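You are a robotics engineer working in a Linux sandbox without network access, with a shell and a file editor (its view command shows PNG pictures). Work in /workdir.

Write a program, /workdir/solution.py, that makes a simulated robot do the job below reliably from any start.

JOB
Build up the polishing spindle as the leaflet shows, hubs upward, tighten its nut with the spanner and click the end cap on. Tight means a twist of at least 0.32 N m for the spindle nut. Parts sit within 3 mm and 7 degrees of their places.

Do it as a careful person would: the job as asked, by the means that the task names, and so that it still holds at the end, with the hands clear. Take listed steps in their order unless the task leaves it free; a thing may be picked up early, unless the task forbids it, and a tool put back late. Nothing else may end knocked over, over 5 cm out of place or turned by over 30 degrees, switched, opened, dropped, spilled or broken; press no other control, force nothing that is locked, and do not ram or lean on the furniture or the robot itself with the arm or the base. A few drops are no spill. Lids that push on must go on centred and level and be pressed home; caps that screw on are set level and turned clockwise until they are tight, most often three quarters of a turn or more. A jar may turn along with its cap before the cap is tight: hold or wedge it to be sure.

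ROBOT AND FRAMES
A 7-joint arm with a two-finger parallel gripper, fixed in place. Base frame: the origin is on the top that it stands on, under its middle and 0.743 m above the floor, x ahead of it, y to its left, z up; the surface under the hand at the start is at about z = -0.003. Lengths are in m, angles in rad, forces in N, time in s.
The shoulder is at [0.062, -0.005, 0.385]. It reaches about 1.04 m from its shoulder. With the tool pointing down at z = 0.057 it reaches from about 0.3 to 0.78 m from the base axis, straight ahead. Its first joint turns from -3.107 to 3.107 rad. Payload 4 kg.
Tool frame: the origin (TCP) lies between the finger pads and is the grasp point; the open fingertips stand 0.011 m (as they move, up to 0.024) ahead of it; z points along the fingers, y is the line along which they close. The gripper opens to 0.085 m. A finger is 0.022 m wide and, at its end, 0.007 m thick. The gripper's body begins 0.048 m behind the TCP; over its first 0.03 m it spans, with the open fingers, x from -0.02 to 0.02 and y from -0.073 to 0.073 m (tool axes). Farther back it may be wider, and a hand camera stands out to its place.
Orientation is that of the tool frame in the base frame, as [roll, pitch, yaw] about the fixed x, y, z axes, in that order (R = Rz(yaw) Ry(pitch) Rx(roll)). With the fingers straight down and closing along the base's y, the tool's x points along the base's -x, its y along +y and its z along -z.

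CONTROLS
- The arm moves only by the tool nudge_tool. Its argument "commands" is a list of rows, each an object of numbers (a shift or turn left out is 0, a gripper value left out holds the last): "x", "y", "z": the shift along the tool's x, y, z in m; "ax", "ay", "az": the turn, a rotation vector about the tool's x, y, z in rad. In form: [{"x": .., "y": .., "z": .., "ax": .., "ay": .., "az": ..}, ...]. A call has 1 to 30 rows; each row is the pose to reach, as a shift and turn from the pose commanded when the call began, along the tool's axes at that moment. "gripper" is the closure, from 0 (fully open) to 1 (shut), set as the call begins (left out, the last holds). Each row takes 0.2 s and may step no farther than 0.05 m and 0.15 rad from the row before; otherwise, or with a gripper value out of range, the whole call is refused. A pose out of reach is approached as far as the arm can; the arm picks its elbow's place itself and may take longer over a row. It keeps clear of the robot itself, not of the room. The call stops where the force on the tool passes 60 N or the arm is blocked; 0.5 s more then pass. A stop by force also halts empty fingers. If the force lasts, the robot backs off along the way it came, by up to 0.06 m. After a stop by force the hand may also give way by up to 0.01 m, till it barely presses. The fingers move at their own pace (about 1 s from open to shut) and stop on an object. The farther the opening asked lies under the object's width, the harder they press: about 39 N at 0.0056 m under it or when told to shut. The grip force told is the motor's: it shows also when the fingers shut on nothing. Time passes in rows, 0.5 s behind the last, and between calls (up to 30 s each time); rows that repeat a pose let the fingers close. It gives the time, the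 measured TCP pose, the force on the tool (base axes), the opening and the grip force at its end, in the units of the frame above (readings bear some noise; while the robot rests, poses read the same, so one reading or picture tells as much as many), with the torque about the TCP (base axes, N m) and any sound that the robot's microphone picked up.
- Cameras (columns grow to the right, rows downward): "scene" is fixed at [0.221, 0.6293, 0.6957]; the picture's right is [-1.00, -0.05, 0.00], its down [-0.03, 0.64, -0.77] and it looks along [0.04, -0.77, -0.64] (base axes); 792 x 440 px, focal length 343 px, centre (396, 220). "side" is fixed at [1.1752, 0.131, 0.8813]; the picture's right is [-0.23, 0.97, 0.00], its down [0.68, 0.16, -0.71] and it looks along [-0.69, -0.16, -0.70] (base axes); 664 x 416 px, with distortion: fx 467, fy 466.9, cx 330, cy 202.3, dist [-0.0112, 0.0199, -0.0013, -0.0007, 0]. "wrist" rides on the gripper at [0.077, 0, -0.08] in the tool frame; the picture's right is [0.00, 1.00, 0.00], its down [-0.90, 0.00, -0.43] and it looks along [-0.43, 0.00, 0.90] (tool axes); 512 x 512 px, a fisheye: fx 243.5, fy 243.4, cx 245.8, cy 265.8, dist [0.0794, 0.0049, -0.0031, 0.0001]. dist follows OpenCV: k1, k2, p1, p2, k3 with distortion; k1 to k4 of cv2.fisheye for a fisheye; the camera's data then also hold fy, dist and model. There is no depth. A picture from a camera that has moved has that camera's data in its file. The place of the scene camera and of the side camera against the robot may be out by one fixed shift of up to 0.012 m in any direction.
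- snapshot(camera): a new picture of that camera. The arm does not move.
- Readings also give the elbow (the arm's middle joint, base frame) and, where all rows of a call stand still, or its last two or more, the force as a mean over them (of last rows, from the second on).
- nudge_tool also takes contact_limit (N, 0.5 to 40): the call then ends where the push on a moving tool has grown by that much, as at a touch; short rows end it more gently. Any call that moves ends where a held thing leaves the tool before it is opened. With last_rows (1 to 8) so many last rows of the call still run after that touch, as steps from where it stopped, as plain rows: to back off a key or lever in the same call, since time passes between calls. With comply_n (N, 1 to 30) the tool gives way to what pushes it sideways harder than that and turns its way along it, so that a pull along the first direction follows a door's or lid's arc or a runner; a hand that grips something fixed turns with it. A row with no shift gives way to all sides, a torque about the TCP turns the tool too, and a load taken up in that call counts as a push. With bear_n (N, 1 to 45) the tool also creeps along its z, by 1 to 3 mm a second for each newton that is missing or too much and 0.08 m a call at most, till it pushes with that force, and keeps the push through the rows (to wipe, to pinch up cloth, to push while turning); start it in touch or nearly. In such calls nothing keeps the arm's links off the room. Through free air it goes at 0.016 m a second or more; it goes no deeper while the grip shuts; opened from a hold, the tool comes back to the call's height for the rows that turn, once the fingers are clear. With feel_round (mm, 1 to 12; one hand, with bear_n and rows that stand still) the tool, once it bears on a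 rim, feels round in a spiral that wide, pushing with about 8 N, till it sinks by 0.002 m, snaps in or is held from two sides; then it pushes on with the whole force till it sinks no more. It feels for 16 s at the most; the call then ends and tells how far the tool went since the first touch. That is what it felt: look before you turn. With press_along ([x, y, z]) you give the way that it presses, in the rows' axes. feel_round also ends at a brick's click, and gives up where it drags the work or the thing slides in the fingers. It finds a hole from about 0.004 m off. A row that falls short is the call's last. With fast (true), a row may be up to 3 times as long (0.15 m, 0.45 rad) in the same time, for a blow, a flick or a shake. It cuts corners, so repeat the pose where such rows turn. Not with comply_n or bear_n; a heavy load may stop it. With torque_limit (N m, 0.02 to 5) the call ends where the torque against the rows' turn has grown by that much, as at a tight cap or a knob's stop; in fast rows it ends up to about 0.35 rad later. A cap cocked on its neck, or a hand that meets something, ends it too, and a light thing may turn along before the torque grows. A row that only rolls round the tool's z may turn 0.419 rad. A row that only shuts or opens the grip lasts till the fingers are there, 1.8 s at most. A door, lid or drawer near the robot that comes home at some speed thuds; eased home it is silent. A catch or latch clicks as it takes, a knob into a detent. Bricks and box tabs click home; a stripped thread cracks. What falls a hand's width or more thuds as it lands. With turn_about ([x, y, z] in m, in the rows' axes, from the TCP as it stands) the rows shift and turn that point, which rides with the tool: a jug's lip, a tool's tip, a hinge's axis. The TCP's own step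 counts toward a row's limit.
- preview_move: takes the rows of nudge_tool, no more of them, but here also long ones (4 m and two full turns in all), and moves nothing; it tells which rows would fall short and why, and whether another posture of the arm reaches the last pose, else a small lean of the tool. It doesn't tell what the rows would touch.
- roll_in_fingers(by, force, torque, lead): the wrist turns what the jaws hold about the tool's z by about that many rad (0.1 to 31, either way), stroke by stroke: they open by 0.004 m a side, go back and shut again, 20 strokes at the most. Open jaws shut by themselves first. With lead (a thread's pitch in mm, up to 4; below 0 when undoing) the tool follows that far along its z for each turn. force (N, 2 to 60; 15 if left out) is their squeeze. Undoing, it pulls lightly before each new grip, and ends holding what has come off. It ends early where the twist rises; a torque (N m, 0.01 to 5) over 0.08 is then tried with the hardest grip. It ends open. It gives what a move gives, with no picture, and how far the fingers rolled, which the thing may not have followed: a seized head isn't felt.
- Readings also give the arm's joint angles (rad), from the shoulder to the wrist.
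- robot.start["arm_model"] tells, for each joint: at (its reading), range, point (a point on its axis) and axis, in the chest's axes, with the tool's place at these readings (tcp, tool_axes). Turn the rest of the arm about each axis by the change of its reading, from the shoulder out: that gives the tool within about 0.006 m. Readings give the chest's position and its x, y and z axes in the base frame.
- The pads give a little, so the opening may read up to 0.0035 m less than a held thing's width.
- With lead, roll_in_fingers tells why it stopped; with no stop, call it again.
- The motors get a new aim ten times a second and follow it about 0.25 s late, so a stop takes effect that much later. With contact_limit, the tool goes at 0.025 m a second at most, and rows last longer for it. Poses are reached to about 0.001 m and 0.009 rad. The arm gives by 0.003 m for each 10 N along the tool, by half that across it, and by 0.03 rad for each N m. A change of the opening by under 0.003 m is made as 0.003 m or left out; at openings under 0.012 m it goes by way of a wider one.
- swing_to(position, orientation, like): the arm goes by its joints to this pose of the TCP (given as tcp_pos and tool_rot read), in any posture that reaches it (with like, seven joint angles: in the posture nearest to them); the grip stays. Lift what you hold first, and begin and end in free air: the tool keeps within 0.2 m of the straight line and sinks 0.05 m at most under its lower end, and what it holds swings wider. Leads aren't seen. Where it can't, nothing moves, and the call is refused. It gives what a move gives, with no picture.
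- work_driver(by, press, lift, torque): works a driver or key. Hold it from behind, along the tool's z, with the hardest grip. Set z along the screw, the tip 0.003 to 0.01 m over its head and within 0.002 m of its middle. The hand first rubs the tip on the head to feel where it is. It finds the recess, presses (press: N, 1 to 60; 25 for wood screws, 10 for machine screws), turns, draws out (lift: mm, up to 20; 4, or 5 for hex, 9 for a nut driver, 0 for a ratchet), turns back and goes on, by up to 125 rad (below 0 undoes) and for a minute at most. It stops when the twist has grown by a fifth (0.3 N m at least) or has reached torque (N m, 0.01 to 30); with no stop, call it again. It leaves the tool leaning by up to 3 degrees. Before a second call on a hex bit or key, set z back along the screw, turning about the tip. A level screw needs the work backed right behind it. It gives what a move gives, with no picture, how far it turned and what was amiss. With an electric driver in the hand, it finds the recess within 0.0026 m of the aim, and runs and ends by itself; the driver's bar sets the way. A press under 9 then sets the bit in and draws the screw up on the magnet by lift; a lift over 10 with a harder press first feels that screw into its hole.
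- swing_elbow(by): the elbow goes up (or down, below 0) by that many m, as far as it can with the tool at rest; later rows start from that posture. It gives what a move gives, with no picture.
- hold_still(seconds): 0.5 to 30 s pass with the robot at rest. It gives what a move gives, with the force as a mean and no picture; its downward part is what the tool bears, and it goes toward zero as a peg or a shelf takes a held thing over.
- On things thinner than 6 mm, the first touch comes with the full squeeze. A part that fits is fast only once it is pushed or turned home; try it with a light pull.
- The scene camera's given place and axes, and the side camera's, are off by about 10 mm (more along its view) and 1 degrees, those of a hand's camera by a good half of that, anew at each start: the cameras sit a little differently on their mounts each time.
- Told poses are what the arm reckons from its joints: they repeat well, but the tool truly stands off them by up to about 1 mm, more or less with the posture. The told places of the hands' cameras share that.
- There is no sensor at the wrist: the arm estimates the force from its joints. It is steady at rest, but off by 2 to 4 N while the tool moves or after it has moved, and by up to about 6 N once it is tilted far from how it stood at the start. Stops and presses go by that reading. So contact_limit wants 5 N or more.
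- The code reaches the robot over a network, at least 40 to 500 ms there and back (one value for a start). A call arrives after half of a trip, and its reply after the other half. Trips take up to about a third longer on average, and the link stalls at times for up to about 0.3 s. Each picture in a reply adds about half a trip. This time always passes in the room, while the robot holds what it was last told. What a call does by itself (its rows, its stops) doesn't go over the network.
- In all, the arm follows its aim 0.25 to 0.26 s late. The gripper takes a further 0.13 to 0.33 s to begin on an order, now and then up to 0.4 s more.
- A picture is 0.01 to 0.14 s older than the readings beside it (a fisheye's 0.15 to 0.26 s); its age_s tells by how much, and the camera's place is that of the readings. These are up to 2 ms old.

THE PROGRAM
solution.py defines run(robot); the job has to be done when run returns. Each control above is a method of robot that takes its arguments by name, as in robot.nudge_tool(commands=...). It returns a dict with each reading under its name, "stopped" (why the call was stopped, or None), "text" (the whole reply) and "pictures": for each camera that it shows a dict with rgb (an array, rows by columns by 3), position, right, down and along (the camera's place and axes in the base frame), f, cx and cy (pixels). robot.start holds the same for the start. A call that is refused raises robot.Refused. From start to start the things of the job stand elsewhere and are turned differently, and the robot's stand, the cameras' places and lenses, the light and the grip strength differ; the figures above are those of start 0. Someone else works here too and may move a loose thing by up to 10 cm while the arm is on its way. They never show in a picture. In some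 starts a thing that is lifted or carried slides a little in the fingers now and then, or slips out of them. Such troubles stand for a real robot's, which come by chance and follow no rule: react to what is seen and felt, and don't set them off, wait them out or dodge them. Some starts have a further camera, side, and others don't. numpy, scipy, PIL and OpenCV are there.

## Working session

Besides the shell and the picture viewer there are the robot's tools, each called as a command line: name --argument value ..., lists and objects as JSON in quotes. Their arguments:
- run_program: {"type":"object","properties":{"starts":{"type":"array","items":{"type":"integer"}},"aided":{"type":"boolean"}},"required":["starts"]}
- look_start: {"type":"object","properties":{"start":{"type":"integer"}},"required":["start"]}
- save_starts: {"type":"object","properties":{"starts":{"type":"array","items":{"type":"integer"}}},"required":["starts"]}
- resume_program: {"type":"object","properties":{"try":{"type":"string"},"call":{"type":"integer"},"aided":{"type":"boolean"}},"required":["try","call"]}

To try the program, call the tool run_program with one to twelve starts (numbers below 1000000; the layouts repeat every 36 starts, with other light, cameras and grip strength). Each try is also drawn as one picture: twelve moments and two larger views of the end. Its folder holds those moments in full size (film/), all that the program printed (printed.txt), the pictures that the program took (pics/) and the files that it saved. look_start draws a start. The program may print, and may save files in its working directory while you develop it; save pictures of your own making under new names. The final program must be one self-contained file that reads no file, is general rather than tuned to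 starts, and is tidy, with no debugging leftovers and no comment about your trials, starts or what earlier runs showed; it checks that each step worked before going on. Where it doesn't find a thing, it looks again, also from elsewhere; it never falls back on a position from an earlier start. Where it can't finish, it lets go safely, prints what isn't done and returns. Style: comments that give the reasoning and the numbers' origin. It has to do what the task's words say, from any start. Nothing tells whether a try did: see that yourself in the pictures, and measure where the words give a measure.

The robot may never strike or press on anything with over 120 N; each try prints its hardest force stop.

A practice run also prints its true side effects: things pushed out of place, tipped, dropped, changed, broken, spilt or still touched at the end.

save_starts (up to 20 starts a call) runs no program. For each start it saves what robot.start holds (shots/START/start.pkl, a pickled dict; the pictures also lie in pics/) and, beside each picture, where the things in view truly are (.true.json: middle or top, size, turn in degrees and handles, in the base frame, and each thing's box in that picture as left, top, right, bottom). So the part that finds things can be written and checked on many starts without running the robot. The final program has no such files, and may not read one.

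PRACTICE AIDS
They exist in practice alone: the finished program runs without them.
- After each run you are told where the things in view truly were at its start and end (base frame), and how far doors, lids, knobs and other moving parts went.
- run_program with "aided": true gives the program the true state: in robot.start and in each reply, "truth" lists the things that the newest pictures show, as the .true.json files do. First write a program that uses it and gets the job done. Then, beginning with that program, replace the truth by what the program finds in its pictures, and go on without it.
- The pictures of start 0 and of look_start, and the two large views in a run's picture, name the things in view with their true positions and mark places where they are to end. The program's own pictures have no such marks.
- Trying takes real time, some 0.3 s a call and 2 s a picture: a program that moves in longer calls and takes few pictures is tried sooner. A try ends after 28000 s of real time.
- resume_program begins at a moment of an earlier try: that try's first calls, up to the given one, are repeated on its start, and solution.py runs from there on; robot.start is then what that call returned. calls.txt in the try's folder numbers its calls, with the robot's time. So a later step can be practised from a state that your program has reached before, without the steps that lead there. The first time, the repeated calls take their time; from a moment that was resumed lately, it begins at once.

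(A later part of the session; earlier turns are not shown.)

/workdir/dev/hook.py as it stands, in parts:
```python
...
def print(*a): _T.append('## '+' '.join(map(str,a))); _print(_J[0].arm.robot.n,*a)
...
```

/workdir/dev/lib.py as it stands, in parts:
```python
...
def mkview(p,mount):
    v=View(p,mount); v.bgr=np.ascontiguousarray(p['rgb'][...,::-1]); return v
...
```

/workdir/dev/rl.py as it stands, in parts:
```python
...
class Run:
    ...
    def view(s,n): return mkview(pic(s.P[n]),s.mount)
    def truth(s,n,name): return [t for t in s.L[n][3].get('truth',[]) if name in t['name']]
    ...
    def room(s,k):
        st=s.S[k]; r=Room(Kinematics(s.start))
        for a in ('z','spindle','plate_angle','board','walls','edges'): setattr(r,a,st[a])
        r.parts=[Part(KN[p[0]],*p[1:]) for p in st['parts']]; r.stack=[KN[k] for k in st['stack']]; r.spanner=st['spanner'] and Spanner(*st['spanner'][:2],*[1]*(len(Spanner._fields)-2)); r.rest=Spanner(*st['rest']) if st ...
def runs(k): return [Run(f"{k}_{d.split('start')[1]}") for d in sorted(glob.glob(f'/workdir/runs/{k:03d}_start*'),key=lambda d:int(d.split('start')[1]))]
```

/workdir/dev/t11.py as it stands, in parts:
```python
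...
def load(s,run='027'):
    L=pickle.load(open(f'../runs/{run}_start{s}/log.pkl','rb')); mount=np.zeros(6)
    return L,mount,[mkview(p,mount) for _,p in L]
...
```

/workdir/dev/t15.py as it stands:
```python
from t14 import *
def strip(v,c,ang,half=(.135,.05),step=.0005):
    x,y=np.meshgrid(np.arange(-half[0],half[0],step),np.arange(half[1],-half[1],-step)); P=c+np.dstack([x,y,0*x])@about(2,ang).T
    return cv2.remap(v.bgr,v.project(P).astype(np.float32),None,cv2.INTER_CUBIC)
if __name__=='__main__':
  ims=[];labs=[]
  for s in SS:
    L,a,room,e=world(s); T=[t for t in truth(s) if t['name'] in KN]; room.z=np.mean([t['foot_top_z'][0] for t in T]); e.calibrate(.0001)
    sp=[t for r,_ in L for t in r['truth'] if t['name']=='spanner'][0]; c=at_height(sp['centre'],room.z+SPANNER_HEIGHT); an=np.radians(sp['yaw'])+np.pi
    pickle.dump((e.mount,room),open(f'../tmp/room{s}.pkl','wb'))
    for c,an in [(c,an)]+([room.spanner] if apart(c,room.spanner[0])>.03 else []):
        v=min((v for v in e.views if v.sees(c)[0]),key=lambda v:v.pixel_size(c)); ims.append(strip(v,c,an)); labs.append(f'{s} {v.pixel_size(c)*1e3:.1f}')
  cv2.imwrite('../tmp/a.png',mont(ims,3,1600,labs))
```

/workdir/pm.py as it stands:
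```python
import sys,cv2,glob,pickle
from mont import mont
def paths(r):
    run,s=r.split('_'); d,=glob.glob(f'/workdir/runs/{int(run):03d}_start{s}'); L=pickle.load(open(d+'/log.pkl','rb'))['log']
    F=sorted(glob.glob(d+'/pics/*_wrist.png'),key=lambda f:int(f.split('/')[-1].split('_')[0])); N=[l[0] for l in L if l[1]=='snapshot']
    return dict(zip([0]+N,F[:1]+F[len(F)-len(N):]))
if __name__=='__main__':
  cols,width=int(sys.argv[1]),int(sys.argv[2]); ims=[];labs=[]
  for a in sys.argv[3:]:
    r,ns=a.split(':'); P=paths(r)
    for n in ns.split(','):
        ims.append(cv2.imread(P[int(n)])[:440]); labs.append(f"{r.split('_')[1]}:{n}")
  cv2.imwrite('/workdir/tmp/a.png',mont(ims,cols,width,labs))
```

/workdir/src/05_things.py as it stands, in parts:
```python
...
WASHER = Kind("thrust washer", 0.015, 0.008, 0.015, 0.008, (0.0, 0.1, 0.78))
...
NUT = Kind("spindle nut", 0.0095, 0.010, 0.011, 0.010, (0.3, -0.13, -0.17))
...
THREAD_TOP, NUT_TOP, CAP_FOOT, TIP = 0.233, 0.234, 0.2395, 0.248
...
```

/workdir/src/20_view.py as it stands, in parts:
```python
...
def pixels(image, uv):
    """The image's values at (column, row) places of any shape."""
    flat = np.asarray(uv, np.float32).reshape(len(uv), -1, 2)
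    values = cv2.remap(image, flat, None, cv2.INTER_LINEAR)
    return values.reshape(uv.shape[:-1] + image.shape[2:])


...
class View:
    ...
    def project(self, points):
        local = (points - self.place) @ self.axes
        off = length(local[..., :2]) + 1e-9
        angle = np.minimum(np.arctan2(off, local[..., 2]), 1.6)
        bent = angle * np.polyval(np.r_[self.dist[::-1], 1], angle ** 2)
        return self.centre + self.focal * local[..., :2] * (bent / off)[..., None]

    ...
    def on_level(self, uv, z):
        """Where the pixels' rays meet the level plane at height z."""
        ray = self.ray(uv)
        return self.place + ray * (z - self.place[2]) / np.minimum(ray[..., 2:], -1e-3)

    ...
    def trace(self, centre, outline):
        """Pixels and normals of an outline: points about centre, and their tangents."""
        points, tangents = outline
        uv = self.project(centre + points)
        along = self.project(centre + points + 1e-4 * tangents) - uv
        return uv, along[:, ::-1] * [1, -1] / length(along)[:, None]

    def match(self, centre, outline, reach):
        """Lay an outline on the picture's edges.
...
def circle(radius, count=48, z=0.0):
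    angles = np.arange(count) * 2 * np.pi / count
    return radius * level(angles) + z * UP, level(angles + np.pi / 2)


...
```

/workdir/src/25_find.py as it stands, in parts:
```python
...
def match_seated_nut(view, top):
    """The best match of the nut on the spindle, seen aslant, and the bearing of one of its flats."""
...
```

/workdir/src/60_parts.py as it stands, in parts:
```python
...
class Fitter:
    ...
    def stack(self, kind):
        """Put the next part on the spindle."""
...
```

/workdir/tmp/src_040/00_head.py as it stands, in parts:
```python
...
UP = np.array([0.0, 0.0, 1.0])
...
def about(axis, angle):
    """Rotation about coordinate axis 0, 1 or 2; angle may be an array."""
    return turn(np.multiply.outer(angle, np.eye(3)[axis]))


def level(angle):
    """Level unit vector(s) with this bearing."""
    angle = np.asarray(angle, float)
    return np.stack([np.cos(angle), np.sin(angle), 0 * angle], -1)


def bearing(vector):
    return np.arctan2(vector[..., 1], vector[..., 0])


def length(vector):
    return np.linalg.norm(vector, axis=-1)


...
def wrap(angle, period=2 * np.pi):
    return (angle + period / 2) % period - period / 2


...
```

```bash
cd /workdir; cat src/70_spanner* src/80_job*
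```

```text
# ---------------------------------------------------------------- the spanner

# The rise of the twist that counts as tight. Readings are off by up to 0.6 N m (4 N on a lever
# of 0.1 m, and the torque's own error), which leaves more than the 0.32 N m asked for.
TIGHT = 1.0
# Places of the slot against the nut: clear of the tip, in sight of the nut, just off it, and on it.
CLEAR, BEFORE, OFF, ON = np.array([[-0.05, 0, 0.06], [-0.045, 0, 0.012], [-0.028, 0, 0], [-0.002, 0, 0]])
# Grips of the handle: headings against the ring's bearing, leans, and places along it.
WORKING_GRIPS = ([np.pi], [0.3, 0.5, 0.7, 0.85], [BALANCE, 0.004, 0.016])
ANY_GRIPS = ([0, np.pi], [0.0, 0.4, 0.8], [-0.05, BALANCE, 0.03, 0.07])
HANDLE_WIDTH, AJAR = 0.018, 0.036      # the jaws' opening on the handle and round it


class SpannerHand:
    """Takes the spanner up and lays it down. In the hand, its open end points the way the camera looks.

    While it is held, slot and axes tell its pose in tool axes, and gripped holds the same as they
    were at first, after the point between the pads. side is -1 if it has been turned over."""

    def __init__(self, arm, room, eyes):
        self.arm, self.room, self.eyes = arm, room, eyes
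        self.held = False
        self.gripped = self.slot = self.axes = self.side = None
        self.rest_shift = np.zeros(3)       # how far the rest has been moved

    @property
    def middle(self):
        return self.slot - self.axes @ (SLOT * [1, self.side, 1])

    def slot_axes(self, side):
        return self.axes @ about(2, np.pi + side * SLOT_ANGLE)

    def balls(self):
        x = np.linspace(-0.1, 0.1, 11)
        return np.column_stack([self.middle + np.outer(x, self.axes[:, 0]), np.where(x < -0.07, 0.024, 0.017)])

    def follow_slot(self):
        """Look how the spanner has tipped or slid between the pads. Gives the picture."""
        arm, view = self.arm, self.eyes.picture()
        pivot, first_slot, first_axes = self.gripped
        for reach in (0.015, 0.003):
            fits = []
            for side in (1, -1):
                axes = arm.axes @ self.slot_axes(side)
                way = arm.place + arm.axes @ self.slot - view.place
                outline = tuple(points @ axes.T for points in head_outline())
                fits += [(view.match(view.place + far * way, outline, reach), far * length(way), side) for far in (1, 0.94, 1.06)]
            match, distance, side = max(fits, key=lambda fit: quality(fit[0]))
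            if quality(match) < 0.35:
                raise Trouble("the spanner has shifted in the fingers")
            self.side = side
            self.slot = (view.place + view.ray(match.pixel) * distance / match.size - arm.place) @ arm.axes
            # Being held at its balance, it sinks as a whole; it tips only when its end is pushed up.
            sunk = min((self.slot - first_slot) @ first_axes[:, 2], 0) * first_axes[:, 2]
            old, new = first_slot - pivot, self.slot - sunk - pivot
            self.axes = turn(np.cross(old, new) / (old @ new)) @ first_axes
        return view

    def check_place(self, lying):
        if quality(self.eyes.picture().match(lying.middle, handle_outline(lying.way), 0.005)) < 0.35:
            raise Trouble("the spanner is not where it was seen")

    def handle_grips(self, lying, choices):
        """Places and axes of the tool for these grips, the points of the handle that they take, and their costs."""
        headings, leans, along = (a.ravel() for a in np.meshgrid(*choices))
        R = hand_axes(lying.way + headings, leans)
        points = lying.middle + np.outer(along, level(lying.way))
        # The fingertips reach 8 mm under the handle's middle, which is still over the rest's spine.
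        depth = min(0.008, lying.middle[2] - self.room.z)
        p = points - depth * UP - turned(R, pad_point(leans, HANDLE_WIDTH))
        return p, R, points, 5 * np.abs(leans - 0.42) + 40 * np.abs(along - BALANCE)

    def bar_grips(self):
        """Places and axes of the tool for gripping an end of one of the rest's crossbars."""
        rest = self.room.rest
        sides, bars, leans = (a.ravel() for a in np.meshgrid([1, -1], [BAR, -BAR], [0.7, 0.9]))
        headings = rest.way + sides * np.pi / 2
        R = hand_axes(headings, leans)
        return (at_height(rest.middle, self.room.z + 0.002) + np.outer(bars, level(rest.way))
                - (BAR_END - 0.002) * level(headings) - turned(R, pad_point(leans, BAR_WIDTH))), R

    def grips(self, lying):
        """Plans for the working grip, and the places, axes, ways out and points of the handle that they index."""
        room = self.room
        p, R, points, cost = self.handle_grips(lying, WORKING_GRIPS)
        out = 0.02 * UP - 0.03 * R[:, :, 2]
        plans = room.plans(self.arm.joints, [(p + share * out, R) for share in (1, 0.5, 0)],
                           hand_balls(AJAR) + [0, 0, 0, 0.006], room.solids(room.spanner), cost)
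        return plans, list(zip(p, R, out, points))

    # -------- sliding it over the bench

    def slide(self, shifts, with_rest):
        """Slide the spanner by one of these shifts: on its rest, or else by any place of its handle."""
        arm, room, lying = self.arm, self.room, self.room.spanner
        p, R = self.bar_grips() if with_rest else self.handle_grips(lying, ANY_GRIPS)[:2]
        grip, shift = (a.ravel() for a in np.indices((len(p), len(shifts))))
        p, R, shifts = p[grip], R[grip], np.array(shifts)[shift]
        out = 0.03 * (UP - R[:, :, 2])
        poses = [(place, R) for place in (p + out, p, p + shifts / 2, p + shifts, p + shifts + out)]
        cost = 5 * length(shifts) + 20 * apart(p, lying.middle)
        arm.jaws(AJAR)
        index = travel(arm, room, room.plans(arm.joints, poses, hand_balls(AJAR), room.solids(lying), cost)).index
        p, R, out, shift = p[index], R[index], out[index], shifts[index]
        self.check_place(lying)
        arm.line(p + 0.5 * out, R)
        arm.line(p, step=0.003, contact_limit=7)
        arm.jaws(0)
        gripped = abs(arm.opening - (BAR_WIDTH if with_rest else HANDLE_WIDTH)) < 0.004
        try:
            if gripped:
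                arm.shift(shift + 0.002 * UP, step=0.005, contact_limit=15)
        finally:
            shift = at_height(arm.place - p, 0) * gripped
            room.spanner = lying._replace(middle=lying.middle + shift)
            if with_rest:
                room.rest, self.rest_shift = room.rest._replace(middle=room.rest.middle + shift), self.rest_shift + shift
        arm.jaws(AJAR)
        arm.shift(out)
        if not gripped:
            raise Trouble("the fingers did not get a hold to slide the spanner by")

    def bring_into_reach(self):
        """Slide the spanner over bare bench to where it is easy to grip."""
        room, lying = self.room, self.room.spanner
        with_rest = room.on_rest(lying)
        half = 0.035 if with_rest else 0.018
        footprint = box_of_balls((-0.125, 0.125), (-half, half), (0, 0), 0.018) + [0, 0, 0, 0.005]

        def cost_of_grip(shift):
            way = lying.middle + np.linspace(0, shift, 12)
            balls = placed(footprint, way, about(2, lying.way)[None]).reshape(-1, 1, 4)
            # It may touch things where it lies, but must move away from them.
            overlap = np.maximum(-gaps(balls, room.solids(lying)), 0).reshape(len(way), -1).sum(1)
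            if np.diff(overlap).max() > 0.002 or overlap[-1] > 0 or room.inside_bench(way[-1]) < 0.07:
                return np.inf
            return min([plan.cost for plan in self.grips(lying._replace(middle=way[-1]))[0]], default=np.inf)

        shifts = np.vstack([circle(radius, 24)[0] for radius in np.linspace(0.06, 0.31, 6)])
        costs = np.array([cost_of_grip(shift) for shift in shifts])
        if np.isinf(costs).all():
            raise Trouble("the spanner cannot be brought into reach")
        self.slide(shifts[costs < max(4, costs.min() + 1)], with_rest)

    def return_rest(self):
        """Slide the rest back to where it stood, if it had to be moved; a little short, as room is scarce there."""
        if length(self.rest_shift) > 0.02:
            self.eyes.find_spanner()
            self.slide([self.rest_shift * (0.008 / length(self.rest_shift) - 1)], True)
        if length(self.rest_shift) > 0.02:
            raise Trouble("the rest did not slide all the way")

    # -------- up and down

    def ways_down(self, p, R):
        """Plans and poses from free air to just over a pose in which the spanner lies. Its end may
        be under the stand's plate, so that the way has a level stretch."""
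        room = self.room
        shifts = np.vstack([np.zeros(3)] + [circle(radius, 12)[0] for radius in (0.04, 0.08, 0.12, 0.16)])
        poses = [(p + share * shifts + height * UP, np.tile(R, (len(shifts), 1, 1))) for share, height in
                 ((1, 0.16), (1, 0.125), (1, 0.09), (1, 0.055), (1, 0.02), (0.6, 0.02), (0.3, 0.02), (0, 0.02))]
        # The spanner has room where it lay, even if its outline of balls has not.
        lack = max(0.004 - room.hand_gap(*poses[-1], self.balls(), room.solids())[0], 0)
        balls = np.vstack([hand_balls(0.02), self.balls() - [0, 0, 0, lack]])
        cost = 10 * length(shifts) + 20 * np.maximum(0.04 - room.inside_bench(p + shifts), 0)
        return room.plans(self.arm.joints, poses, balls, room.solids(), cost, haste=1), poses

    def take(self):
        arm, room = self.arm, self.room
        self.eyes.find_spanner()
        if not self.grips(room.spanner)[0]:
            self.bring_into_reach()
            self.eyes.find_spanner()
        lying = room.spanner
        plans, choices = self.grips(lying)
        arm.jaws(AJAR)
        p, R, out, point = choices[travel(arm, room, plans).index]
        self.check_place(lying)

        arm.line(p + 0.018 * UP, R)
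        # Sight does not tell its height, so the other one is tried as well.
        for rise in (0, (ON_BENCH + ON_REST) - 2 * (lying.middle[2] - room.z)):
            arm.line(p + rise * UP, R, step=0.003, contact_limit=8)
            arm.jaws(0)
            if abs(arm.opening - HANDLE_WIDTH) < 0.004:
                break
            arm.jaws(AJAR)
        else:
            arm.line(p + out, R)
            raise Trouble("the fingers did not get hold of the spanner")
        self.held, room.spanner = True, None
        self.side, self.axes = 1, R.T @ about(2, lying.way)
        self.slot = (lying.middle - p) @ R + self.axes @ SLOT
        self.gripped = ((point - p) @ R, self.slot, self.axes)
        plans, poses = self.ways_down(p, R)
        if not plans:
            raise Trouble("there is no room to lift the spanner")
        for places, _ in (poses[-1], poses[4], poses[0]):
            arm.line(places[plans[0].index], R, step=0.012)

    def lay_down(self):
        """Lay the spanner on its rest, which bears it as well a little askew or toward the ring.
        If there is no way to that, a bare place will do."""
        arm, room, rest = self.arm, self.room, self.room.rest
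        places = [rest._replace(middle=rest.middle + give * level(rest.way), way=rest.way + skew)
                  for skew in (0, 0.12, -0.12) for give in (0, 0.01, 0.02)]
        places += [rest._replace(middle=spot + ON_BENCH * UP, way=bearing(-spot) + skew)
                   for spot in room.free_spots(rest.middle, 0.15)[:3] for skew in (0, 1, -1)]
        for lying in places:
            R = about(2, lying.way) @ self.axes.T
            p = lying.middle - R @ self.middle
            plans, poses = self.ways_down(p, R)
            if plans:
                break
        index = travel(arm, room, plans, self.balls()).index
        arm.line(poses[4][0][index], R, step=0.012)
        arm.line(poses[-1][0][index], step=0.005, contact_limit=12)
        arm.line(p - 0.004 * UP, R, step=0.003, contact_limit=7)
        arm.jaws(AJAR)
        self.held, room.spanner = False, lying
        arm.shift(0.02 * UP)
        arm.shift(-0.04 * R[:, 2])

    def is_away(self):
        self.eyes.find_spanner()
        return self.room.on_rest(self.room.spanner)

    def put_away(self):
        if not self.held:
            if self.is_away():
                return
            self.take()
        self.follow_slot()
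        self.lay_down()
        if not self.is_away():
            raise Trouble("it does not lie on its rest")


class Tightener(SpannerHand):
    """Works on the nut with the spanner's open end."""

    def __init__(self, arm, room, eyes):
        super().__init__(arm, room, eyes)
        self.tight, self.misses = False, 0
        self.nut_top = self.corner = None       # corner is the bearing of one of its corners

    def see_nut(self, view, near):
        """Find the nut's place, and that corner whose bearing is nearest to a given one."""
        top = self.room.spindle + NUT_TOP * UP
        match, flat = match_seated_nut(view, top)
        self.nut_top = view.on_level(match.pixel, top[2])
        self.corner = near + wrap(flat + np.pi / 6 - near, np.pi / 3)

    def at_nut(self, direction, offset, skew=0.0):
        """The tool's pose with the slot opening in a direction, at an offset (in its own axes) from
        the nut, and then turned by skew about the tip of its right jaw."""
        axes = self.slot_axes(self.side)
        R = about(2, direction + skew) @ axes.T
        # The jaws pass 2 mm over the washer.
        tip = self.nut_top - 0.0035 * UP + about(2, direction) @ (offset + JAW_TIP)
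        return tip - R @ (self.slot + axes @ JAW_TIP), R

    def face_nut(self):
        """Bring the slot before one of the nut's corners and look at both. Gives the angle that
        the arm has room to pull through."""
        arm, room = self.arm, self.room
        for _ in range(3):
            self.nut_top = room.spindle + NUT_TOP * UP
            corners, pulls = (a.ravel() for a in np.meshgrid(self.corner + np.arange(6) * np.pi / 3, [0.7, 0.45, 0.25]))
            poses = [self.at_nut(corners, CLEAR)]
            poses += [self.at_nut(corners + angle, ON) for angle in (0.5, 0, -0.6 * pulls, -pulls - 0.15)]
            cost = 3 * np.max([room.fall_risk(p) for p, _ in poses], 0) - 4 * pulls
            plans = room.plans(arm.joints, poses, hand_balls(arm.opening), room.solids(), cost, haste=1)
            index = travel(arm, room, plans, self.balls()).index
            self.follow_slot()
            arm.line(*self.at_nut(corners[index], BEFORE), step=0.01)
            self.see_nut(self.follow_slot(), corners[index])
            if abs(self.corner - corners[index]) < 0.15:
                break
        return pulls[index]

    def engage(self):
        """The slot has less play than the arm has error. So it comes in askew, lays the leading
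        jaw's tip against its flat and swings straight, which takes the other jaw past its corner.
        Tells whether it is home."""
        arm, mouth = self.arm, -0.015      # the tip is then 2.5 mm past the nut's corner
        press = (0.002, 0, 0.001, 0.003)[self.misses % 4]      # too much of it turns a loose nut aside
        arm.line(*self.at_nut(self.corner, OFF, 0.35), step=0.008)
        idle = arm.force
        way = [([x, -0.003, 0], 0.35) for x in np.linspace(OFF[0], mouth, 6)]
        way += [([mouth, y, 0], 0.35) for y in np.linspace(-0.002, press, 5)]
        way += [([mouth, press, 0], skew) for skew in np.linspace(0.35, 0, 10)]
        way += [([mouth + 0.002, press / 2, 0], 0)] * 2
        # A wiggle lets it slide home though the nut's angle is known only to 3 degrees.
        way += [([x, 0, 0], 0.06 * np.sin(n)) for n, x in enumerate(np.linspace(mouth + 0.002, ON[0], 20))]
        arrived = arm.through([self.at_nut(self.corner, *step) for step in way], contact_limit=14)
        # Jaws that butt against the nut are 10 mm short, for which the arm pushes with over 14 N.
        return arrived and (idle - arm.force) @ level(self.corner) < 7

    def twist(self):
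        """What the tool feels, as a torque about the spindle."""
        return np.cross(self.arm.place - self.nut_top, self.arm.force)[2] + self.arm.reply["ft_torque"][2]

    def come_off(self):
        """Jaws under a twist cling to the nut, so they are first eased back into their play."""
        arm, aim = self.arm, self.at_nut(self.corner, ON)[0]
        standing = self.corner + wrap(bearing(arm.place - self.nut_top) - bearing(aim - self.nut_top))
        for ease in (1.1, 1.6, 0.6, 2, 1.1):
            self.corner = standing + ease * SLOT_PLAY
            arm.line(*self.at_nut(self.corner, ON), rest=1)
            if arm.line(*self.at_nut(self.corner, OFF), step=0.004, contact_limit=10):
                break

    def stroke(self):
        """Put the open end on the nut, pull clockwise until it is tight, and come off again."""
        arm, pull = self.arm, self.face_nut()
        if self.engage():
            going, twists = True, [self.twist()]
            while going and not self.tight and 0.02 * len(twists) < pull:
                self.corner -= 0.02
                going = arm.line(*self.at_nut(self.corner, ON), rest=2)
                self.tight = self.twist() - np.median(twists) > TIGHT
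                twists.append(self.twist())
            self.come_off()
        else:
            self.misses += 1
            arm.line(*self.at_nut(self.corner, OFF), step=0.005)
        arm.line(*self.at_nut(self.corner, CLEAR), step=0.005)

    def tighten(self):
        if self.tight:
            return
        # A look at the nut beforehand spares carrying the spanner round it.
        self.see_nut(self.eyes.look(self.room.spindle + NUT_TOP * UP, 0.15, bearing(self.arm.axes[:, 0]), 0.45), 0)
        self.take()
        for _ in range(20):
            self.stroke()
            if self.tight:
                return
        raise Trouble("the spanner met no resistance")


# ---------------------------------------------------------------- the job

# Without a vital step, those after it cannot be done.
Step = namedtuple("Step", "name do tries vital", defaults=[True])


class Job:
    def __init__(self, robot):
        self.arm = Arm(robot)
        self.room = Room(self.arm.kin)
        self.eyes = Eyes(self.arm, self.room)
        self.fitter = Fitter(self.arm, self.room, self.eyes)
        self.tightener = Tightener(self.arm, self.room, self.eyes)

    def steps(self):
        fitter, tightener = self.fitter, self.tightener
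        return [Step("look the bench over", self.eyes.survey, 2),
                Step("measure the bench", self.measure, 4),
                *(Step(f"put on the {kind.name} (step {n})", lambda kind=kind: fitter.stack(kind), 8)
                  for n, kind in enumerate(STACK, 2)),
                Step("run the nut down", fitter.run_nut_down, 8),
                Step("tighten the nut", tightener.tighten, 12),
                Step("put the spanner back", tightener.put_away, 12, vital=False),
                Step("put the spanner's rest back", tightener.return_rest, 4, vital=False),
                Step("set the cap on the tip", fitter.set_cap, 8),
                Step("click the cap home", fitter.press_cap, 2)]

    def measure(self):
        self.fitter.feel_bench()
        self.eyes.calibrate(z_doubt=1e-5)
        self.eyes.find_spanner()
        self.room.rest = self.room.spanner

    def recover(self, trouble):
        """Empty the hand; if something fell, see where it went."""
        if isinstance(trouble, Slipped):
            if self.tightener.held:
                self.room.spanner = self.room.rest._replace(middle=at_height(self.arm.place, self.room.z + ON_BENCH))
            self.room.fallen.add(self.fitter.wanted)
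            self.fitter.held, self.tightener.held = None, False
            next(self.eyes.sweep([self.arm.place]), None)
        elif self.fitter.held:
            self.fitter.set_down()
        elif self.tightener.held:
            self.tightener.lay_down()

    def persist(self, step):
        """Tells whether the step worked in the end."""
        trouble = None
        for attempt in range(step.tries + 1):
            self.room.setbacks = attempt
            try:
                if trouble:
                    self.recover(trouble)
                if attempt < step.tries:
                    step.do()
                    return True
            except (Trouble, self.arm.robot.Refused) as error:
                print(f"Trying to {step.name}: {error}.")
                trouble = error
        return False

    def stand_clear(self):
        arm, room = self.arm, self.room
        try:
            if self.fitter.held or self.tightener.held:     # no way to its place: lower it where it is
                arm.line(at_height(arm.aim, room.z), contact_limit=8)
            self.eyes.look(room.bench_middle, 0.55, bearing(arm.axes[:, 0]))
        except Trouble as trouble:
            print(f"The hand stays where it is: {trouble}.")


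def run(robot):
    job = Job(robot)
    undone, stuck = [], False
    for step in job.steps():
        if stuck or not job.persist(step):
            undone.append(step.name)
            stuck = stuck or step.vital or job.tightener.held
    job.stand_clear()
    print(f"Not done: {'; '.join(undone)}." if undone else "The spindle is built up.")
```

```bash
cd /workdir/dev; cat > t85.py <<'E'
from rl import *
r=Run('47_125'); room=r.room(-1); T=[]
top=room.spindle+NUT_TOP*UP
for n in (436,447,457):
    v=r.view(n); im=cv2.getRectSubPix(np.asarray(pic(r.P[n])['rgb']),(80,80),tuple(map(float,v.project(top)))); T.append(cv2.resize(im,(400,400),interpolation=cv2.INTER_CUBIC))
    m,f=match_seated_nut(v,top); print(n,m,np.degrees(f))
cv2.imwrite('/workdir/tmp/a.png',np.hstack(T)[...,::-1])
E
python t85.py; grep -h "see_nut" ../runs/04[027]_start*/trace.txt | awk '{d=($3-$4+90)%60-30; if (d>5||d<-5) b++; n++} END {print n,b}'; grep "see_nut" ../runs/04[027]_start*/trace.txt | awk '{d=($3-$4+90)%60-30; if (d>5||d<-5) print}' | head -30; grep -n "def match_seated_nut" -A32 ../src/25_find.py
```

```text
436 Match(pixel=array([224.458 , 165.3582]), size=np.float64(1.0001844341450892), share=np.float64(0.5286386409768385)) -25.29865671331724
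447 Match(pixel=array([224.7857, 163.2128]), size=np.float64(0.9724809654044233), share=np.float64(0.44281195230105985)) 24.931610477379266
457 Match(pixel=array([222.2871, 165.1999]), size=np.float64(1.0221652883568901), share=np.float64(0.5169917634113971)) -3.8663053547268027
99 8
../runs/040_start23/trace.txt:# see_nut 32.4 11.0
../runs/040_start34/trace.txt:# see_nut 29.7 41.0
../runs/047_start114/trace.txt:# see_nut 50.0 23.0
../runs/047_start125/trace.txt:# see_nut 35.4 23.0
../runs/047_start125/trace.txt:# see_nut 55.8 23.0
../runs/047_start125/trace.txt:# see_nut 52.6 23.0
../runs/047_start125/trace.txt:# see_nut 27.6 4.0
../runs/047_start125/trace.txt:# see_nut 51.5 4.0
29:def match_seated_nut(view, top):
30-    """The best match of the nut on the spindle, seen aslant, and the bearing of one of its flats."""
31-    toward = view.place - top
32-
33-    def outline(angle):
34-        points, tangents = joined(hexagon(NUT.radius, angle), circle(0.006, 18))
35-        shown = points @ toward > -0.75 * length(points) * length(toward[:2])      # the tip hides the rest
36-        foot, along = hexagon(NUT.radius, angle)
37-        near = np.cross(along, UP) @ toward > 0.15 * length(toward)
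38-        return joined((points[shown], tangents[shown]), (foot[near] - NUT.height * UP, along[near]))
39-
40-    angles = np.radians(np.arange(0, 60, 2))
41-    matches = [view.match(top, outline(angle), 0.002) for angle in angles]
42-    shares = np.array([match.share for match in matches])
43-    return max(matches, key=quality), np.angle(np.sum((shares - shares.min()) ** 4 * np.exp(6j * angles))) / 6
44-
45-
46-def peaks(score, least, spacing, most):
47-    """Rows and columns of the highest local maxima."""
48-    top = (score >= cv2.dilate(score, np.ones((spacing | 1, spacing | 1)))) & (score > least)
49-    return np.argwhere(top)[np.argsort(-score[top])[:most]]
50-
51-
52-def find_parts(view, z):
53-    """Loose parts on a bench at height z: the right colour, wood round it, the right outline."""
54-    height = view.place[2] - z
55-    step = max(height / 200, 0.001)
56-    uv = view.project(grid(view.place, 1.2 * height + 0.04, step, z + 0.014))
57-    wood, clear = pixels(view.wood, uv), pixels(view.clear, uv)
58-    found = []
59-    for kind in KINDS:
60-        like = pixels(view.likeness(kind.tint), uv)
61-        score = (ring_mean(like, -step if kind is CAP else BORE + 0.0005, kind.radius, step)
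```

View /workdir/tmp/a.png

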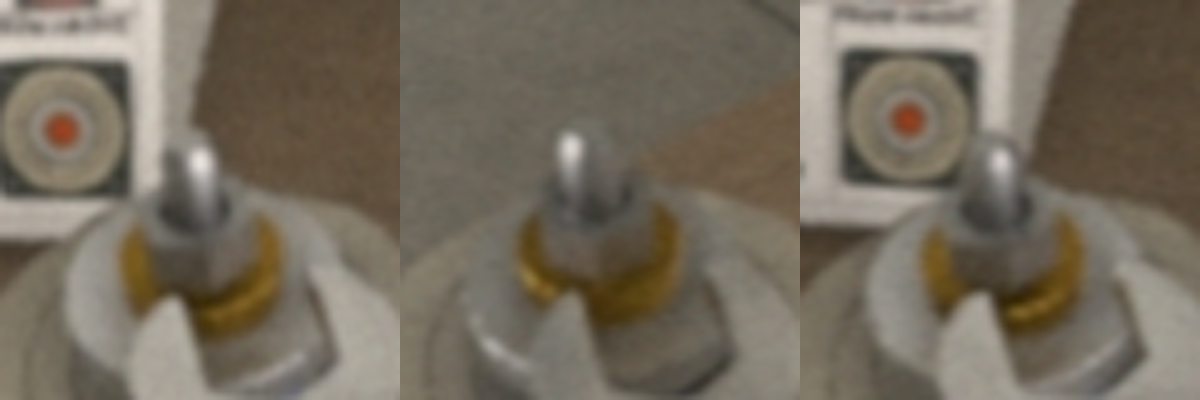

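```bash
cd /workdir; cat src/20_view*; sed -n 1,28p src/25_find.py
```

```text
# ---------------------------------------------------------------- pictures

def pixels(image, uv):
    """The image's values at (column, row) places of any shape."""
    flat = np.asarray(uv, np.float32).reshape(len(uv), -1, 2)
    values = cv2.remap(image, flat, None, cv2.INTER_LINEAR)
    return values.reshape(uv.shape[:-1] + image.shape[2:])


def vote(edge):
    """An edge's strength on a scale from 0 to 1, so that a few glints do not outweigh the rest."""
    return edge / (edge + 0.12)


class View:
    """A picture of the wrist camera.

    mount is the correction to the camera's told place (a shift and a rotation vector in its own
    axes). All views share the one array, so each calibration improves the older ones too.
    tint holds log brightness, log red/green and log green/blue, each less that of the bench's
    wood nearby, which takes out exposure, colour cast and uneven light."""

    def __init__(self, picture, mount):
        self.mount = mount
        self.told_place = np.array(picture["position"])
        self.told_axes = np.column_stack([picture[k] for k in ("right", "down", "along")])
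        self.focal = np.array([picture["f"], picture["fy"]])
        self.centre = np.array([picture["cx"], picture["cy"]])
        self.dist = np.array(picture["dist"], float)
        rgb = cv2.GaussianBlur(np.asarray(picture["rgb"], np.float32), (0, 0), 0.7)
        v, u = np.indices(rgb.shape[:2]) - self.centre[::-1, None, None]
        self.lit = (np.hypot(u, v) < 1.14 * self.focal[0]).astype(np.float32)
        # The open hand fills the picture from just below its middle, but for a gap.
        self.clear = self.lit * ((v < 25) | ((np.abs(u) < 55) & (v < 125)))

        log = np.log(rgb + 4)
        tint = np.dstack([log.mean(2), log[..., 0] - log[..., 1], log[..., 1] - log[..., 2]])
        smooth = cv2.GaussianBlur(tint, (0, 0), 1.2)
        # The finger links are a neutral grey; the wood is redder than they by this much.
        links = (v > 150) & (v < 215) & (np.abs(np.abs(u) - 135) < 30)
        hue = np.median(smooth[links], 0)[1:] + [0.145, 0.24]
        for width in (1.5, 1.0, 1.0):
            wood = (length((smooth[..., 1:] - hue) / [0.06, 0.09]) < width) & (self.lit > 0)
            if wood.sum() > 500:
                hue = np.median(smooth[wood], 0)[1:]
        usual = np.r_[np.median(tint[wood if wood.any() else links, 0]), hue].astype(np.float32)
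        self.wood = wood.astype(np.float32)
        weight = cv2.blur(self.wood, (91, 91))[..., None] + 0.02
        local = usual + cv2.blur((tint - usual) * self.wood[..., None], (91, 91)) / weight
        self.tint = tint - local
        even = rgb / np.exp(usual[0])
        self.slope_u = cv2.Scharr(even, -1, 1, 0, scale=1 / 32)
        self.slope_v = cv2.Scharr(even, -1, 0, 1, scale=1 / 32)

    @property
    def place(self):
        return self.told_place + self.told_axes @ self.mount[:3]

    @property
    def axes(self):
        return self.told_axes @ turn(self.mount[3:])

    def project(self, points):
        local = (points - self.place) @ self.axes
        off = length(local[..., :2]) + 1e-9
        angle = np.minimum(np.arctan2(off, local[..., 2]), 1.6)
        bent = angle * np.polyval(np.r_[self.dist[::-1], 1], angle ** 2)
        return self.centre + self.focal * local[..., :2] * (bent / off)[..., None]

    def ray(self, uv):
        flat = (np.asarray(uv, float) - self.centre) / self.focal
        angle = bent = length(flat) + 1e-9
        for _ in range(12):
            angle = bent / np.polyval(np.r_[self.dist[::-1], 1], angle ** 2)
        local = np.concatenate([flat * (np.sin(angle) / bent)[..., None], np.cos(angle)[..., None]], -1)
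        return local @ self.axes.T

    def on_level(self, uv, z):
        """Where the pixels' rays meet the level plane at height z."""
        ray = self.ray(uv)
        return self.place + ray * (z - self.place[2]) / np.minimum(ray[..., 2:], -1e-3)

    def pixel_size(self, points):
        """How much of a level surface at these points one pixel covers, at worst."""
        way = self.place - points
        return length(way) ** 2 / np.maximum(way[..., 2], 1e-3) / self.focal[0]

    def sees(self, points):
        return pixels(self.clear, self.project(np.atleast_2d(points))) > 0.5

    def likeness(self, tint, spread=None):
        """1 where a pixel has this tint, falling to 0 well before that of the wood."""
        if spread is None:
            spread = np.r_[0.35, 0.045 + 0.15 * (np.hypot(*tint[1:]) + np.abs(tint[1:]))]
        off = (self.tint - np.float32(tint)) / np.float32(spread)
        return np.exp(-0.5 * (off ** 2).sum(2)) * self.lit

    def hue_strength(self, tint):
        """How much of a strong tint's hue each pixel has; gloss and shade change this little."""
        hue = self.tint[..., 1:] @ [1, 1j] / complex(*tint[1:])
        return np.float32((hue.real - 1.2 * np.abs(hue.imag)) * np.exp(0.7 * self.tint[..., 0]) * self.clear)

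    def edge(self, uv, normal):
        """How strongly the colour changes across the normals."""
        return length(pixels(self.slope_u, uv) * normal[..., :1] + pixels(self.slope_v, uv) * normal[..., 1:])

    def trace(self, centre, outline):
        """Pixels and normals of an outline: points about centre, and their tangents."""
        points, tangents = outline
        uv = self.project(centre + points)
        along = self.project(centre + points + 1e-4 * tangents) - uv
        return uv, along[:, ::-1] * [1, -1] / length(along)[:, None]

    def match(self, centre, outline, reach):
        """Lay an outline on the picture's edges.

        It is tried at every shift within reach (m), then fitted to a fraction of a pixel.
        Gives centre's pixel, the size against the expected one, and the share that lies on edges."""
        middle, (uv, normal) = self.project(centre), self.trace(centre, outline)
        n = int(np.ceil(reach * self.focal[0] / length(centre - self.place)))
        shifts = np.mgrid[-n:n + 1, -n:n + 1].reshape(2, -1).T
        shift = shifts[vote(self.edge(uv + shifts[:, None], normal)).mean(1).argmax()]

        # On a small outline the search stays short, or it would jump to the next edge.
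        span = np.clip(0.17 * length(uv - middle).max(), 1, 2)
        steps = np.linspace(-span, span, 17)
        rows = np.arange(len(uv))
        effect = np.column_stack([normal, ((uv - middle) * normal).sum(1)])
        fit = np.r_[shift, 0.0]
        for _ in range(2):
            now = uv + fit[:2] + fit[2] * (uv - middle)
            profile = self.edge(now[:, None] + steps[:, None] * normal[:, None], normal[:, None])
            peak = profile.argmax(1)
            crest = np.maximum(profile - 0.75 * profile[rows, peak, None], 0) + 1e-9
            crest *= np.abs(steps - steps[peak, None]) <= 1
            found = (crest * steps).sum(1) / crest.sum(1)
            sure = np.minimum(profile[rows, peak] / 0.1, 1) ** 2 * (np.abs(steps[peak]) < span)
            change = np.zeros(3)
            for scatter in (1.5, 0.8, 0.5, 0.5):
                weight = sure / (1 + ((found - effect @ change) / scatter) ** 2)
                change = np.linalg.solve(effect.T * weight @ effect + np.diag([0.05, 0.05, 20]),
                                         effect.T * weight @ found)
            fit += change
        return Match(middle + fit[:2], 1 + fit[2], weight.mean())


Match = namedtuple("Match", "pixel size share")


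def circle(radius, count=48, z=0.0):
    angles = np.arange(count) * 2 * np.pi / count
    return radius * level(angles) + z * UP, level(angles + np.pi / 2)


def hexagon(half_width, angle):
    """A nut's flats; angle is the bearing that one of them faces."""
    faces = np.repeat(angle + np.arange(6) * np.pi / 3, 6)
    along = np.tile(np.linspace(-0.42, 0.42, 6), 6)[:, None]
    tangents = level(faces + np.pi / 2)
    return half_width * (level(faces) + along * tangents), tangents


def joined(*outlines):
    return tuple(np.vstack(side) for side in zip(*outlines))


def grid(centre, half, step, z):
    """A level square of points; rows run along y and columns along x."""
    ticks = np.arange(-int(half / step), int(half / step) + 1) * step
    x, y = np.meshgrid(centre[0] + ticks, centre[1] + ticks)
    return np.dstack([x, y, np.full_like(x, z)])


def ring_mean(image, inner, outer, step):
    """Mean of a top view over a ring about each of its points."""
    r = length(grid((0, 0), outer + step, step, 0))
    kernel = np.clip((outer - r) / step + 0.5, 0, 1) * np.clip((r - inner) / step + 0.5, 0, 1)
    return cv2.filter2D(image, -1, kernel / kernel.sum())


# ---------------------------------------------------------------- finding things in pictures

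def outline_of(kind, angle, toward):
    """A part's edges about the middle of its top, for a camera that lies in direction toward."""
    if kind is NUT:
        return joined(hexagon(kind.radius, angle), circle(0.006, 18))
    if kind is CAP:
        # Its dome has no edge: what shows is the near half of its foot and the far shoulder.
        points, tangents = circle(0.0107)
        return points - np.outer(np.where(points @ toward > 0, kind.height, 0.0045), UP), tangents
    return joined(circle(kind.radius), circle(BORE, 24))


def match_part(view, kind, top, reach):
    """The best match of a part whose top is expected at top, and the part's angle."""
    def attempt(angle):
        return view.match(top, outline_of(kind, angle, view.place - top), reach), angle

    if kind is not NUT:
        return attempt(0.0)
    return max(map(attempt, np.radians(np.arange(0, 60, 10))), key=lambda found: found[0].share)


def quality(match):
    """Near 1 for an outline that is there at the right size."""
    return match.share * np.exp(-0.5 * ((match.size - 1) / 0.12) ** 2)
```

```bash
cd /workdir/dev; grep -n "see_nut" -A6 hook.py | head -30; cat > t86.py <<'E'
from rl import *
import re
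out=[]
for k in (30,35,37,40,42,47):
  for r in runs(k):
    T=open(r.dir+'/trace.txt').read().split('\n'); n=None
    st=r.S[-1]
    if st['spindle'] is None: continue
    for l in T:
        m=re.match(r'(\d+) PIC (.*)',l)
        if m: n=int(m[1]); tag=m[2]
        if l.startswith('# see_nut') or (k<40 and l.startswith('# face_nut')):
            t=r.truth(n,'spindle nut')
            if t and abs(t[0]['centre'][2]-st['spindle'][2]-.229)<.003 and not any(o[:2]==(r.name,n) for o in out): out.append((r.name,n,tag,pic(r.P[n]),r.mount,st['spindle']+NUT_TOP*UP,t[0]['yaw'],t[0]['centre']))
print(len(out)); pickle.dump(out,open('/workdir/tmp/nuts.pkl','wb'))
E
python t86.py; cat > t87.py <<'E'
from rl import *
from multiprocessing import Pool
D=pickle.load(open('/workdir/tmp/nuts.pkl','rb'))
exec(open(sys.argv[1]).read()) if len(sys.argv)>1 else 0
def job(i):
    name,n,tag,p,mount,top,yaw,c=D[i]; v=mkview(p,mount); m,f=match_seated_nut(v,top)
    q=v.on_level(getattr(m,'pixel',m),top[2]); d=(q-top)@about(2,bearing(top-v.place))
    return np.degrees(wrap(f+np.pi/6-np.radians(yaw),np.pi/3)),d[0]*1e3,d[1]*1e3,'follow' in tag
if __name__=='__main__':
    E=np.array(Pool(2).map(job,range(len(D))))
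    if np.median(abs(E[:,0]))>15: E[:,0]=wrap(E[:,0]+30,60)
    for s in (0,1):
        e=E[E[:,3]==s]; print(len(e),'angle',np.median(e[:,0]).round(1),np.percentile(abs(e[:,0]),[50,90,95,100]).round(1),'far',np.percentile(e[:,1],[0,5,50,95,100]).round(1),'side',np.percentile(e[:,2],[0,5,50,95,100]).round(1))
    print([(i,D[i][0],D[i][1],round(E[i,0])) for i in np.nonzero(abs(E[:,0])>4)[0].tolist()])
E
sed -i '1a import sys' t87.py; time python t87.py
```

```text
53:_wrap(Tightener,'see_nut',lambda s,r,*a:f"{(np.degrees(s.corner)+30)%60:.1f} {(_tr(s,'spindle nut',s.nut_top) or {}).get('yaw',0)%60}")
54-_wrap(Tightener,'follow_slot',_sp)
55-_wrap(Tightener,'twist',lambda s,r:(round(r,2),s.arm.reply['ft_torque'][2]))
56-_wrap(Job,'persist',lambda j,r,st:(_S.append(_state()),st.name,r,j.arm.robot.n)[1:])
57-_wrap(Job,'__init__',lambda j,r,*a:_J.append(j))
58-_print=print
59-def print(*a): _T.append('## '+' '.join(map(str,a))); _print(_J[0].arm.robot.n,*a)
136
35 angle -0.3 [ 0.8  3.7 10.5 28.9] far [-0.9 -0.8 -0.3  0.3  0.8] side [-0.7 -0.6 -0.1  0.6  0.9]
101 angle -0.1 [ 1.5  5.6 10.4 29.4] far [-2.5 -1.5 -0.   1.6  3.5] side [-1.1 -0.6 -0.   1.   1.2]
[(10, '35_21', 364, -6), (14, '37_3', 389, 6), (16, '37_19', 456, 11), (17, '37_19', 511, -5), (23, '37_19', 790, 5), (27, '37_19', 946, -6), (46, '40_19', 467, -5), (49, '40_23', 364, 15), (50, '40_23', 385, 5), (54, '40_32', 343, -8), (57, '40_34', 391, 4), (75, '42_110', 384, -6), (80, '42_118', 357, -4), (89, '42_127', 481, -4), (92, '42_127', 513, 5), (95, '47_114', 351, 29), (104, '47_125', 436, 12), (106, '47_125', 457, -27), (108, '47_125', 496, 29), (110, '47_125', 515, 6), (111, '47_125', 552, 23), (112, '47_125', 562, -10)]
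real	0m9.005s
user	0m14.759s
sys	0m2.535s
```

```bash
cd /workdir/dev; cat > m1.py <<'E'
import os
P=eval(os.environ.get('P','{}'))
def seated_nut_faces(flat, toward):
    """The faces that show of the nut and what is round it, the hindmost first."""
    foot = -NUT.height
    corners = NUT.rim * level(flat + (np.arange(7) - 0.5) * np.pi / 3)
    flats = [np.vstack([pair, pair + foot * UP]) for pair in np.stack([corners[:-1], corners[1:]], 1)]
    flats.sort(key=lambda face: face.sum(0) @ toward)
    def rings(radius, *heights):
        return np.vstack([circle(radius, 24, z)[0] for z in heights])
    return [rings(P.get('fl',0.02), foot - WASHER.height), rings(WASHER.radius, foot - WASHER.height, foot), rings(WASHER.radius, foot),
            *flats[3:], corners, rings(0.006, 0), rings(P.get('tip',0.0042), 0, TIP - NUT_TOP)]

def match_seated_nut(view, top):
    middle, half, fine = view.project(top), int(0.03 * view.focal[0] / length(top - view.place)), 3
    spots = middle + np.mgrid[-half:half + 1, -half:half + 1].T
    def paint(flat):
        labels = np.zeros((fine * (2 * half + 1),) * 2, np.uint8)
        for n, face in enumerate(seated_nut_faces(flat, view.place - top), 1):
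            uv = (view.project(top + face) - spots[0, 0] + 0.5) * fine - 0.5
            cv2.fillConvexPoly(labels, cv2.convexHull(np.int32(16 * uv)), n, shift=4)
        shares = cv2.GaussianBlur(np.float32(labels[..., None] == np.arange(10)), (0, 0), P.get('blur',1.2) * fine)
        return shares[1::fine, 1::fine]
    angles = np.radians(np.arange(0, 60, 2))
    paintings = np.array([paint(flat) for flat in angles])
    mean=paintings.mean(0)
    used = (mean[..., 0]+mean[...,9]+P.get('nofl',0)*mean[...,1] < P.get('used',0.3))
    n = 0.002 * view.focal[0] / length(top - view.place)
    shifts = np.mgrid[-n:n:0.5, -n:n:0.5].reshape(2, -1).T
    seen = pixels(view.tint*np.float32(P.get('w',[1,1,1])), spots[used][:, None] + shifts)
    costs = []
    for shares in paintings[:, used]:
        flat = seen.reshape(len(seen), -1)
        fitted = shares @ np.linalg.solve(shares.T @ shares + 0.01 * np.eye(10), shares.T @ flat)
        costs.append(np.log(P.get('s',0.05) ** 2 + ((flat - fitted).reshape(seen.shape) ** 2).sum(2)).sum(0))
    a, s = np.unravel_index(np.argmin(costs), (len(angles), len(shifts)))
    return middle + shifts[s], angles[a]
E
export OMP_NUM_THREADS=1 OPENBLAS_NUM_THREADS=1; time python t87.py m1.py
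```

```text
35 angle 0.0 [1.  2.6 3.  3. ] far [-1.8 -1.4 -0.5  0.1  0.2] side [-1.2 -0.7 -0.2  0.8  1. ]
101 angle 1.0 [ 3.  7.  9. 28.] far [-2.3 -2.1 -0.   1.2  3.1] side [-1.1 -0.8 -0.1  1.   1.4]
[(1, '35_12', 400, 7), (5, '35_18', 390, -7), (10, '35_21', 364, 8), (11, '35_23', 433, -11), (14, '37_3', 389, 7), (17, '37_19', 511, 5), (21, '37_19', 717, 7), (25, '37_19', 840, 5), (28, '37_22', 424, -15), (29, '37_26', 443, 4), (38, '40_1', 362, 5), (40, '40_5', 465, 7), (44, '40_11', 378, -28), (46, '40_19', 467, 7), (48, '40_22', 397, 9), (51, '40_23', 391, 5), (53, '40_26', 427, 15), (73, '42_108', 490, 9), (81, '42_118', 378, 5), (84, '42_120', 405, 6), (86, '42_122', 394, 4), (97, '47_114', 376, 5), (99, '47_114', 393, 5), (100, '47_114', 439, 4), (102, '47_114', 456, 5), (104, '47_125', 436, 7), (105, '47_125', 447, -5), (106, '47_125', 457, 5), (108, '47_125', 496, 5), (110, '47_125', 515, 5), (111, '47_125', 552, 8)]
real	0m36.078s
user	1m4.130s
sys	0m4.534s
```

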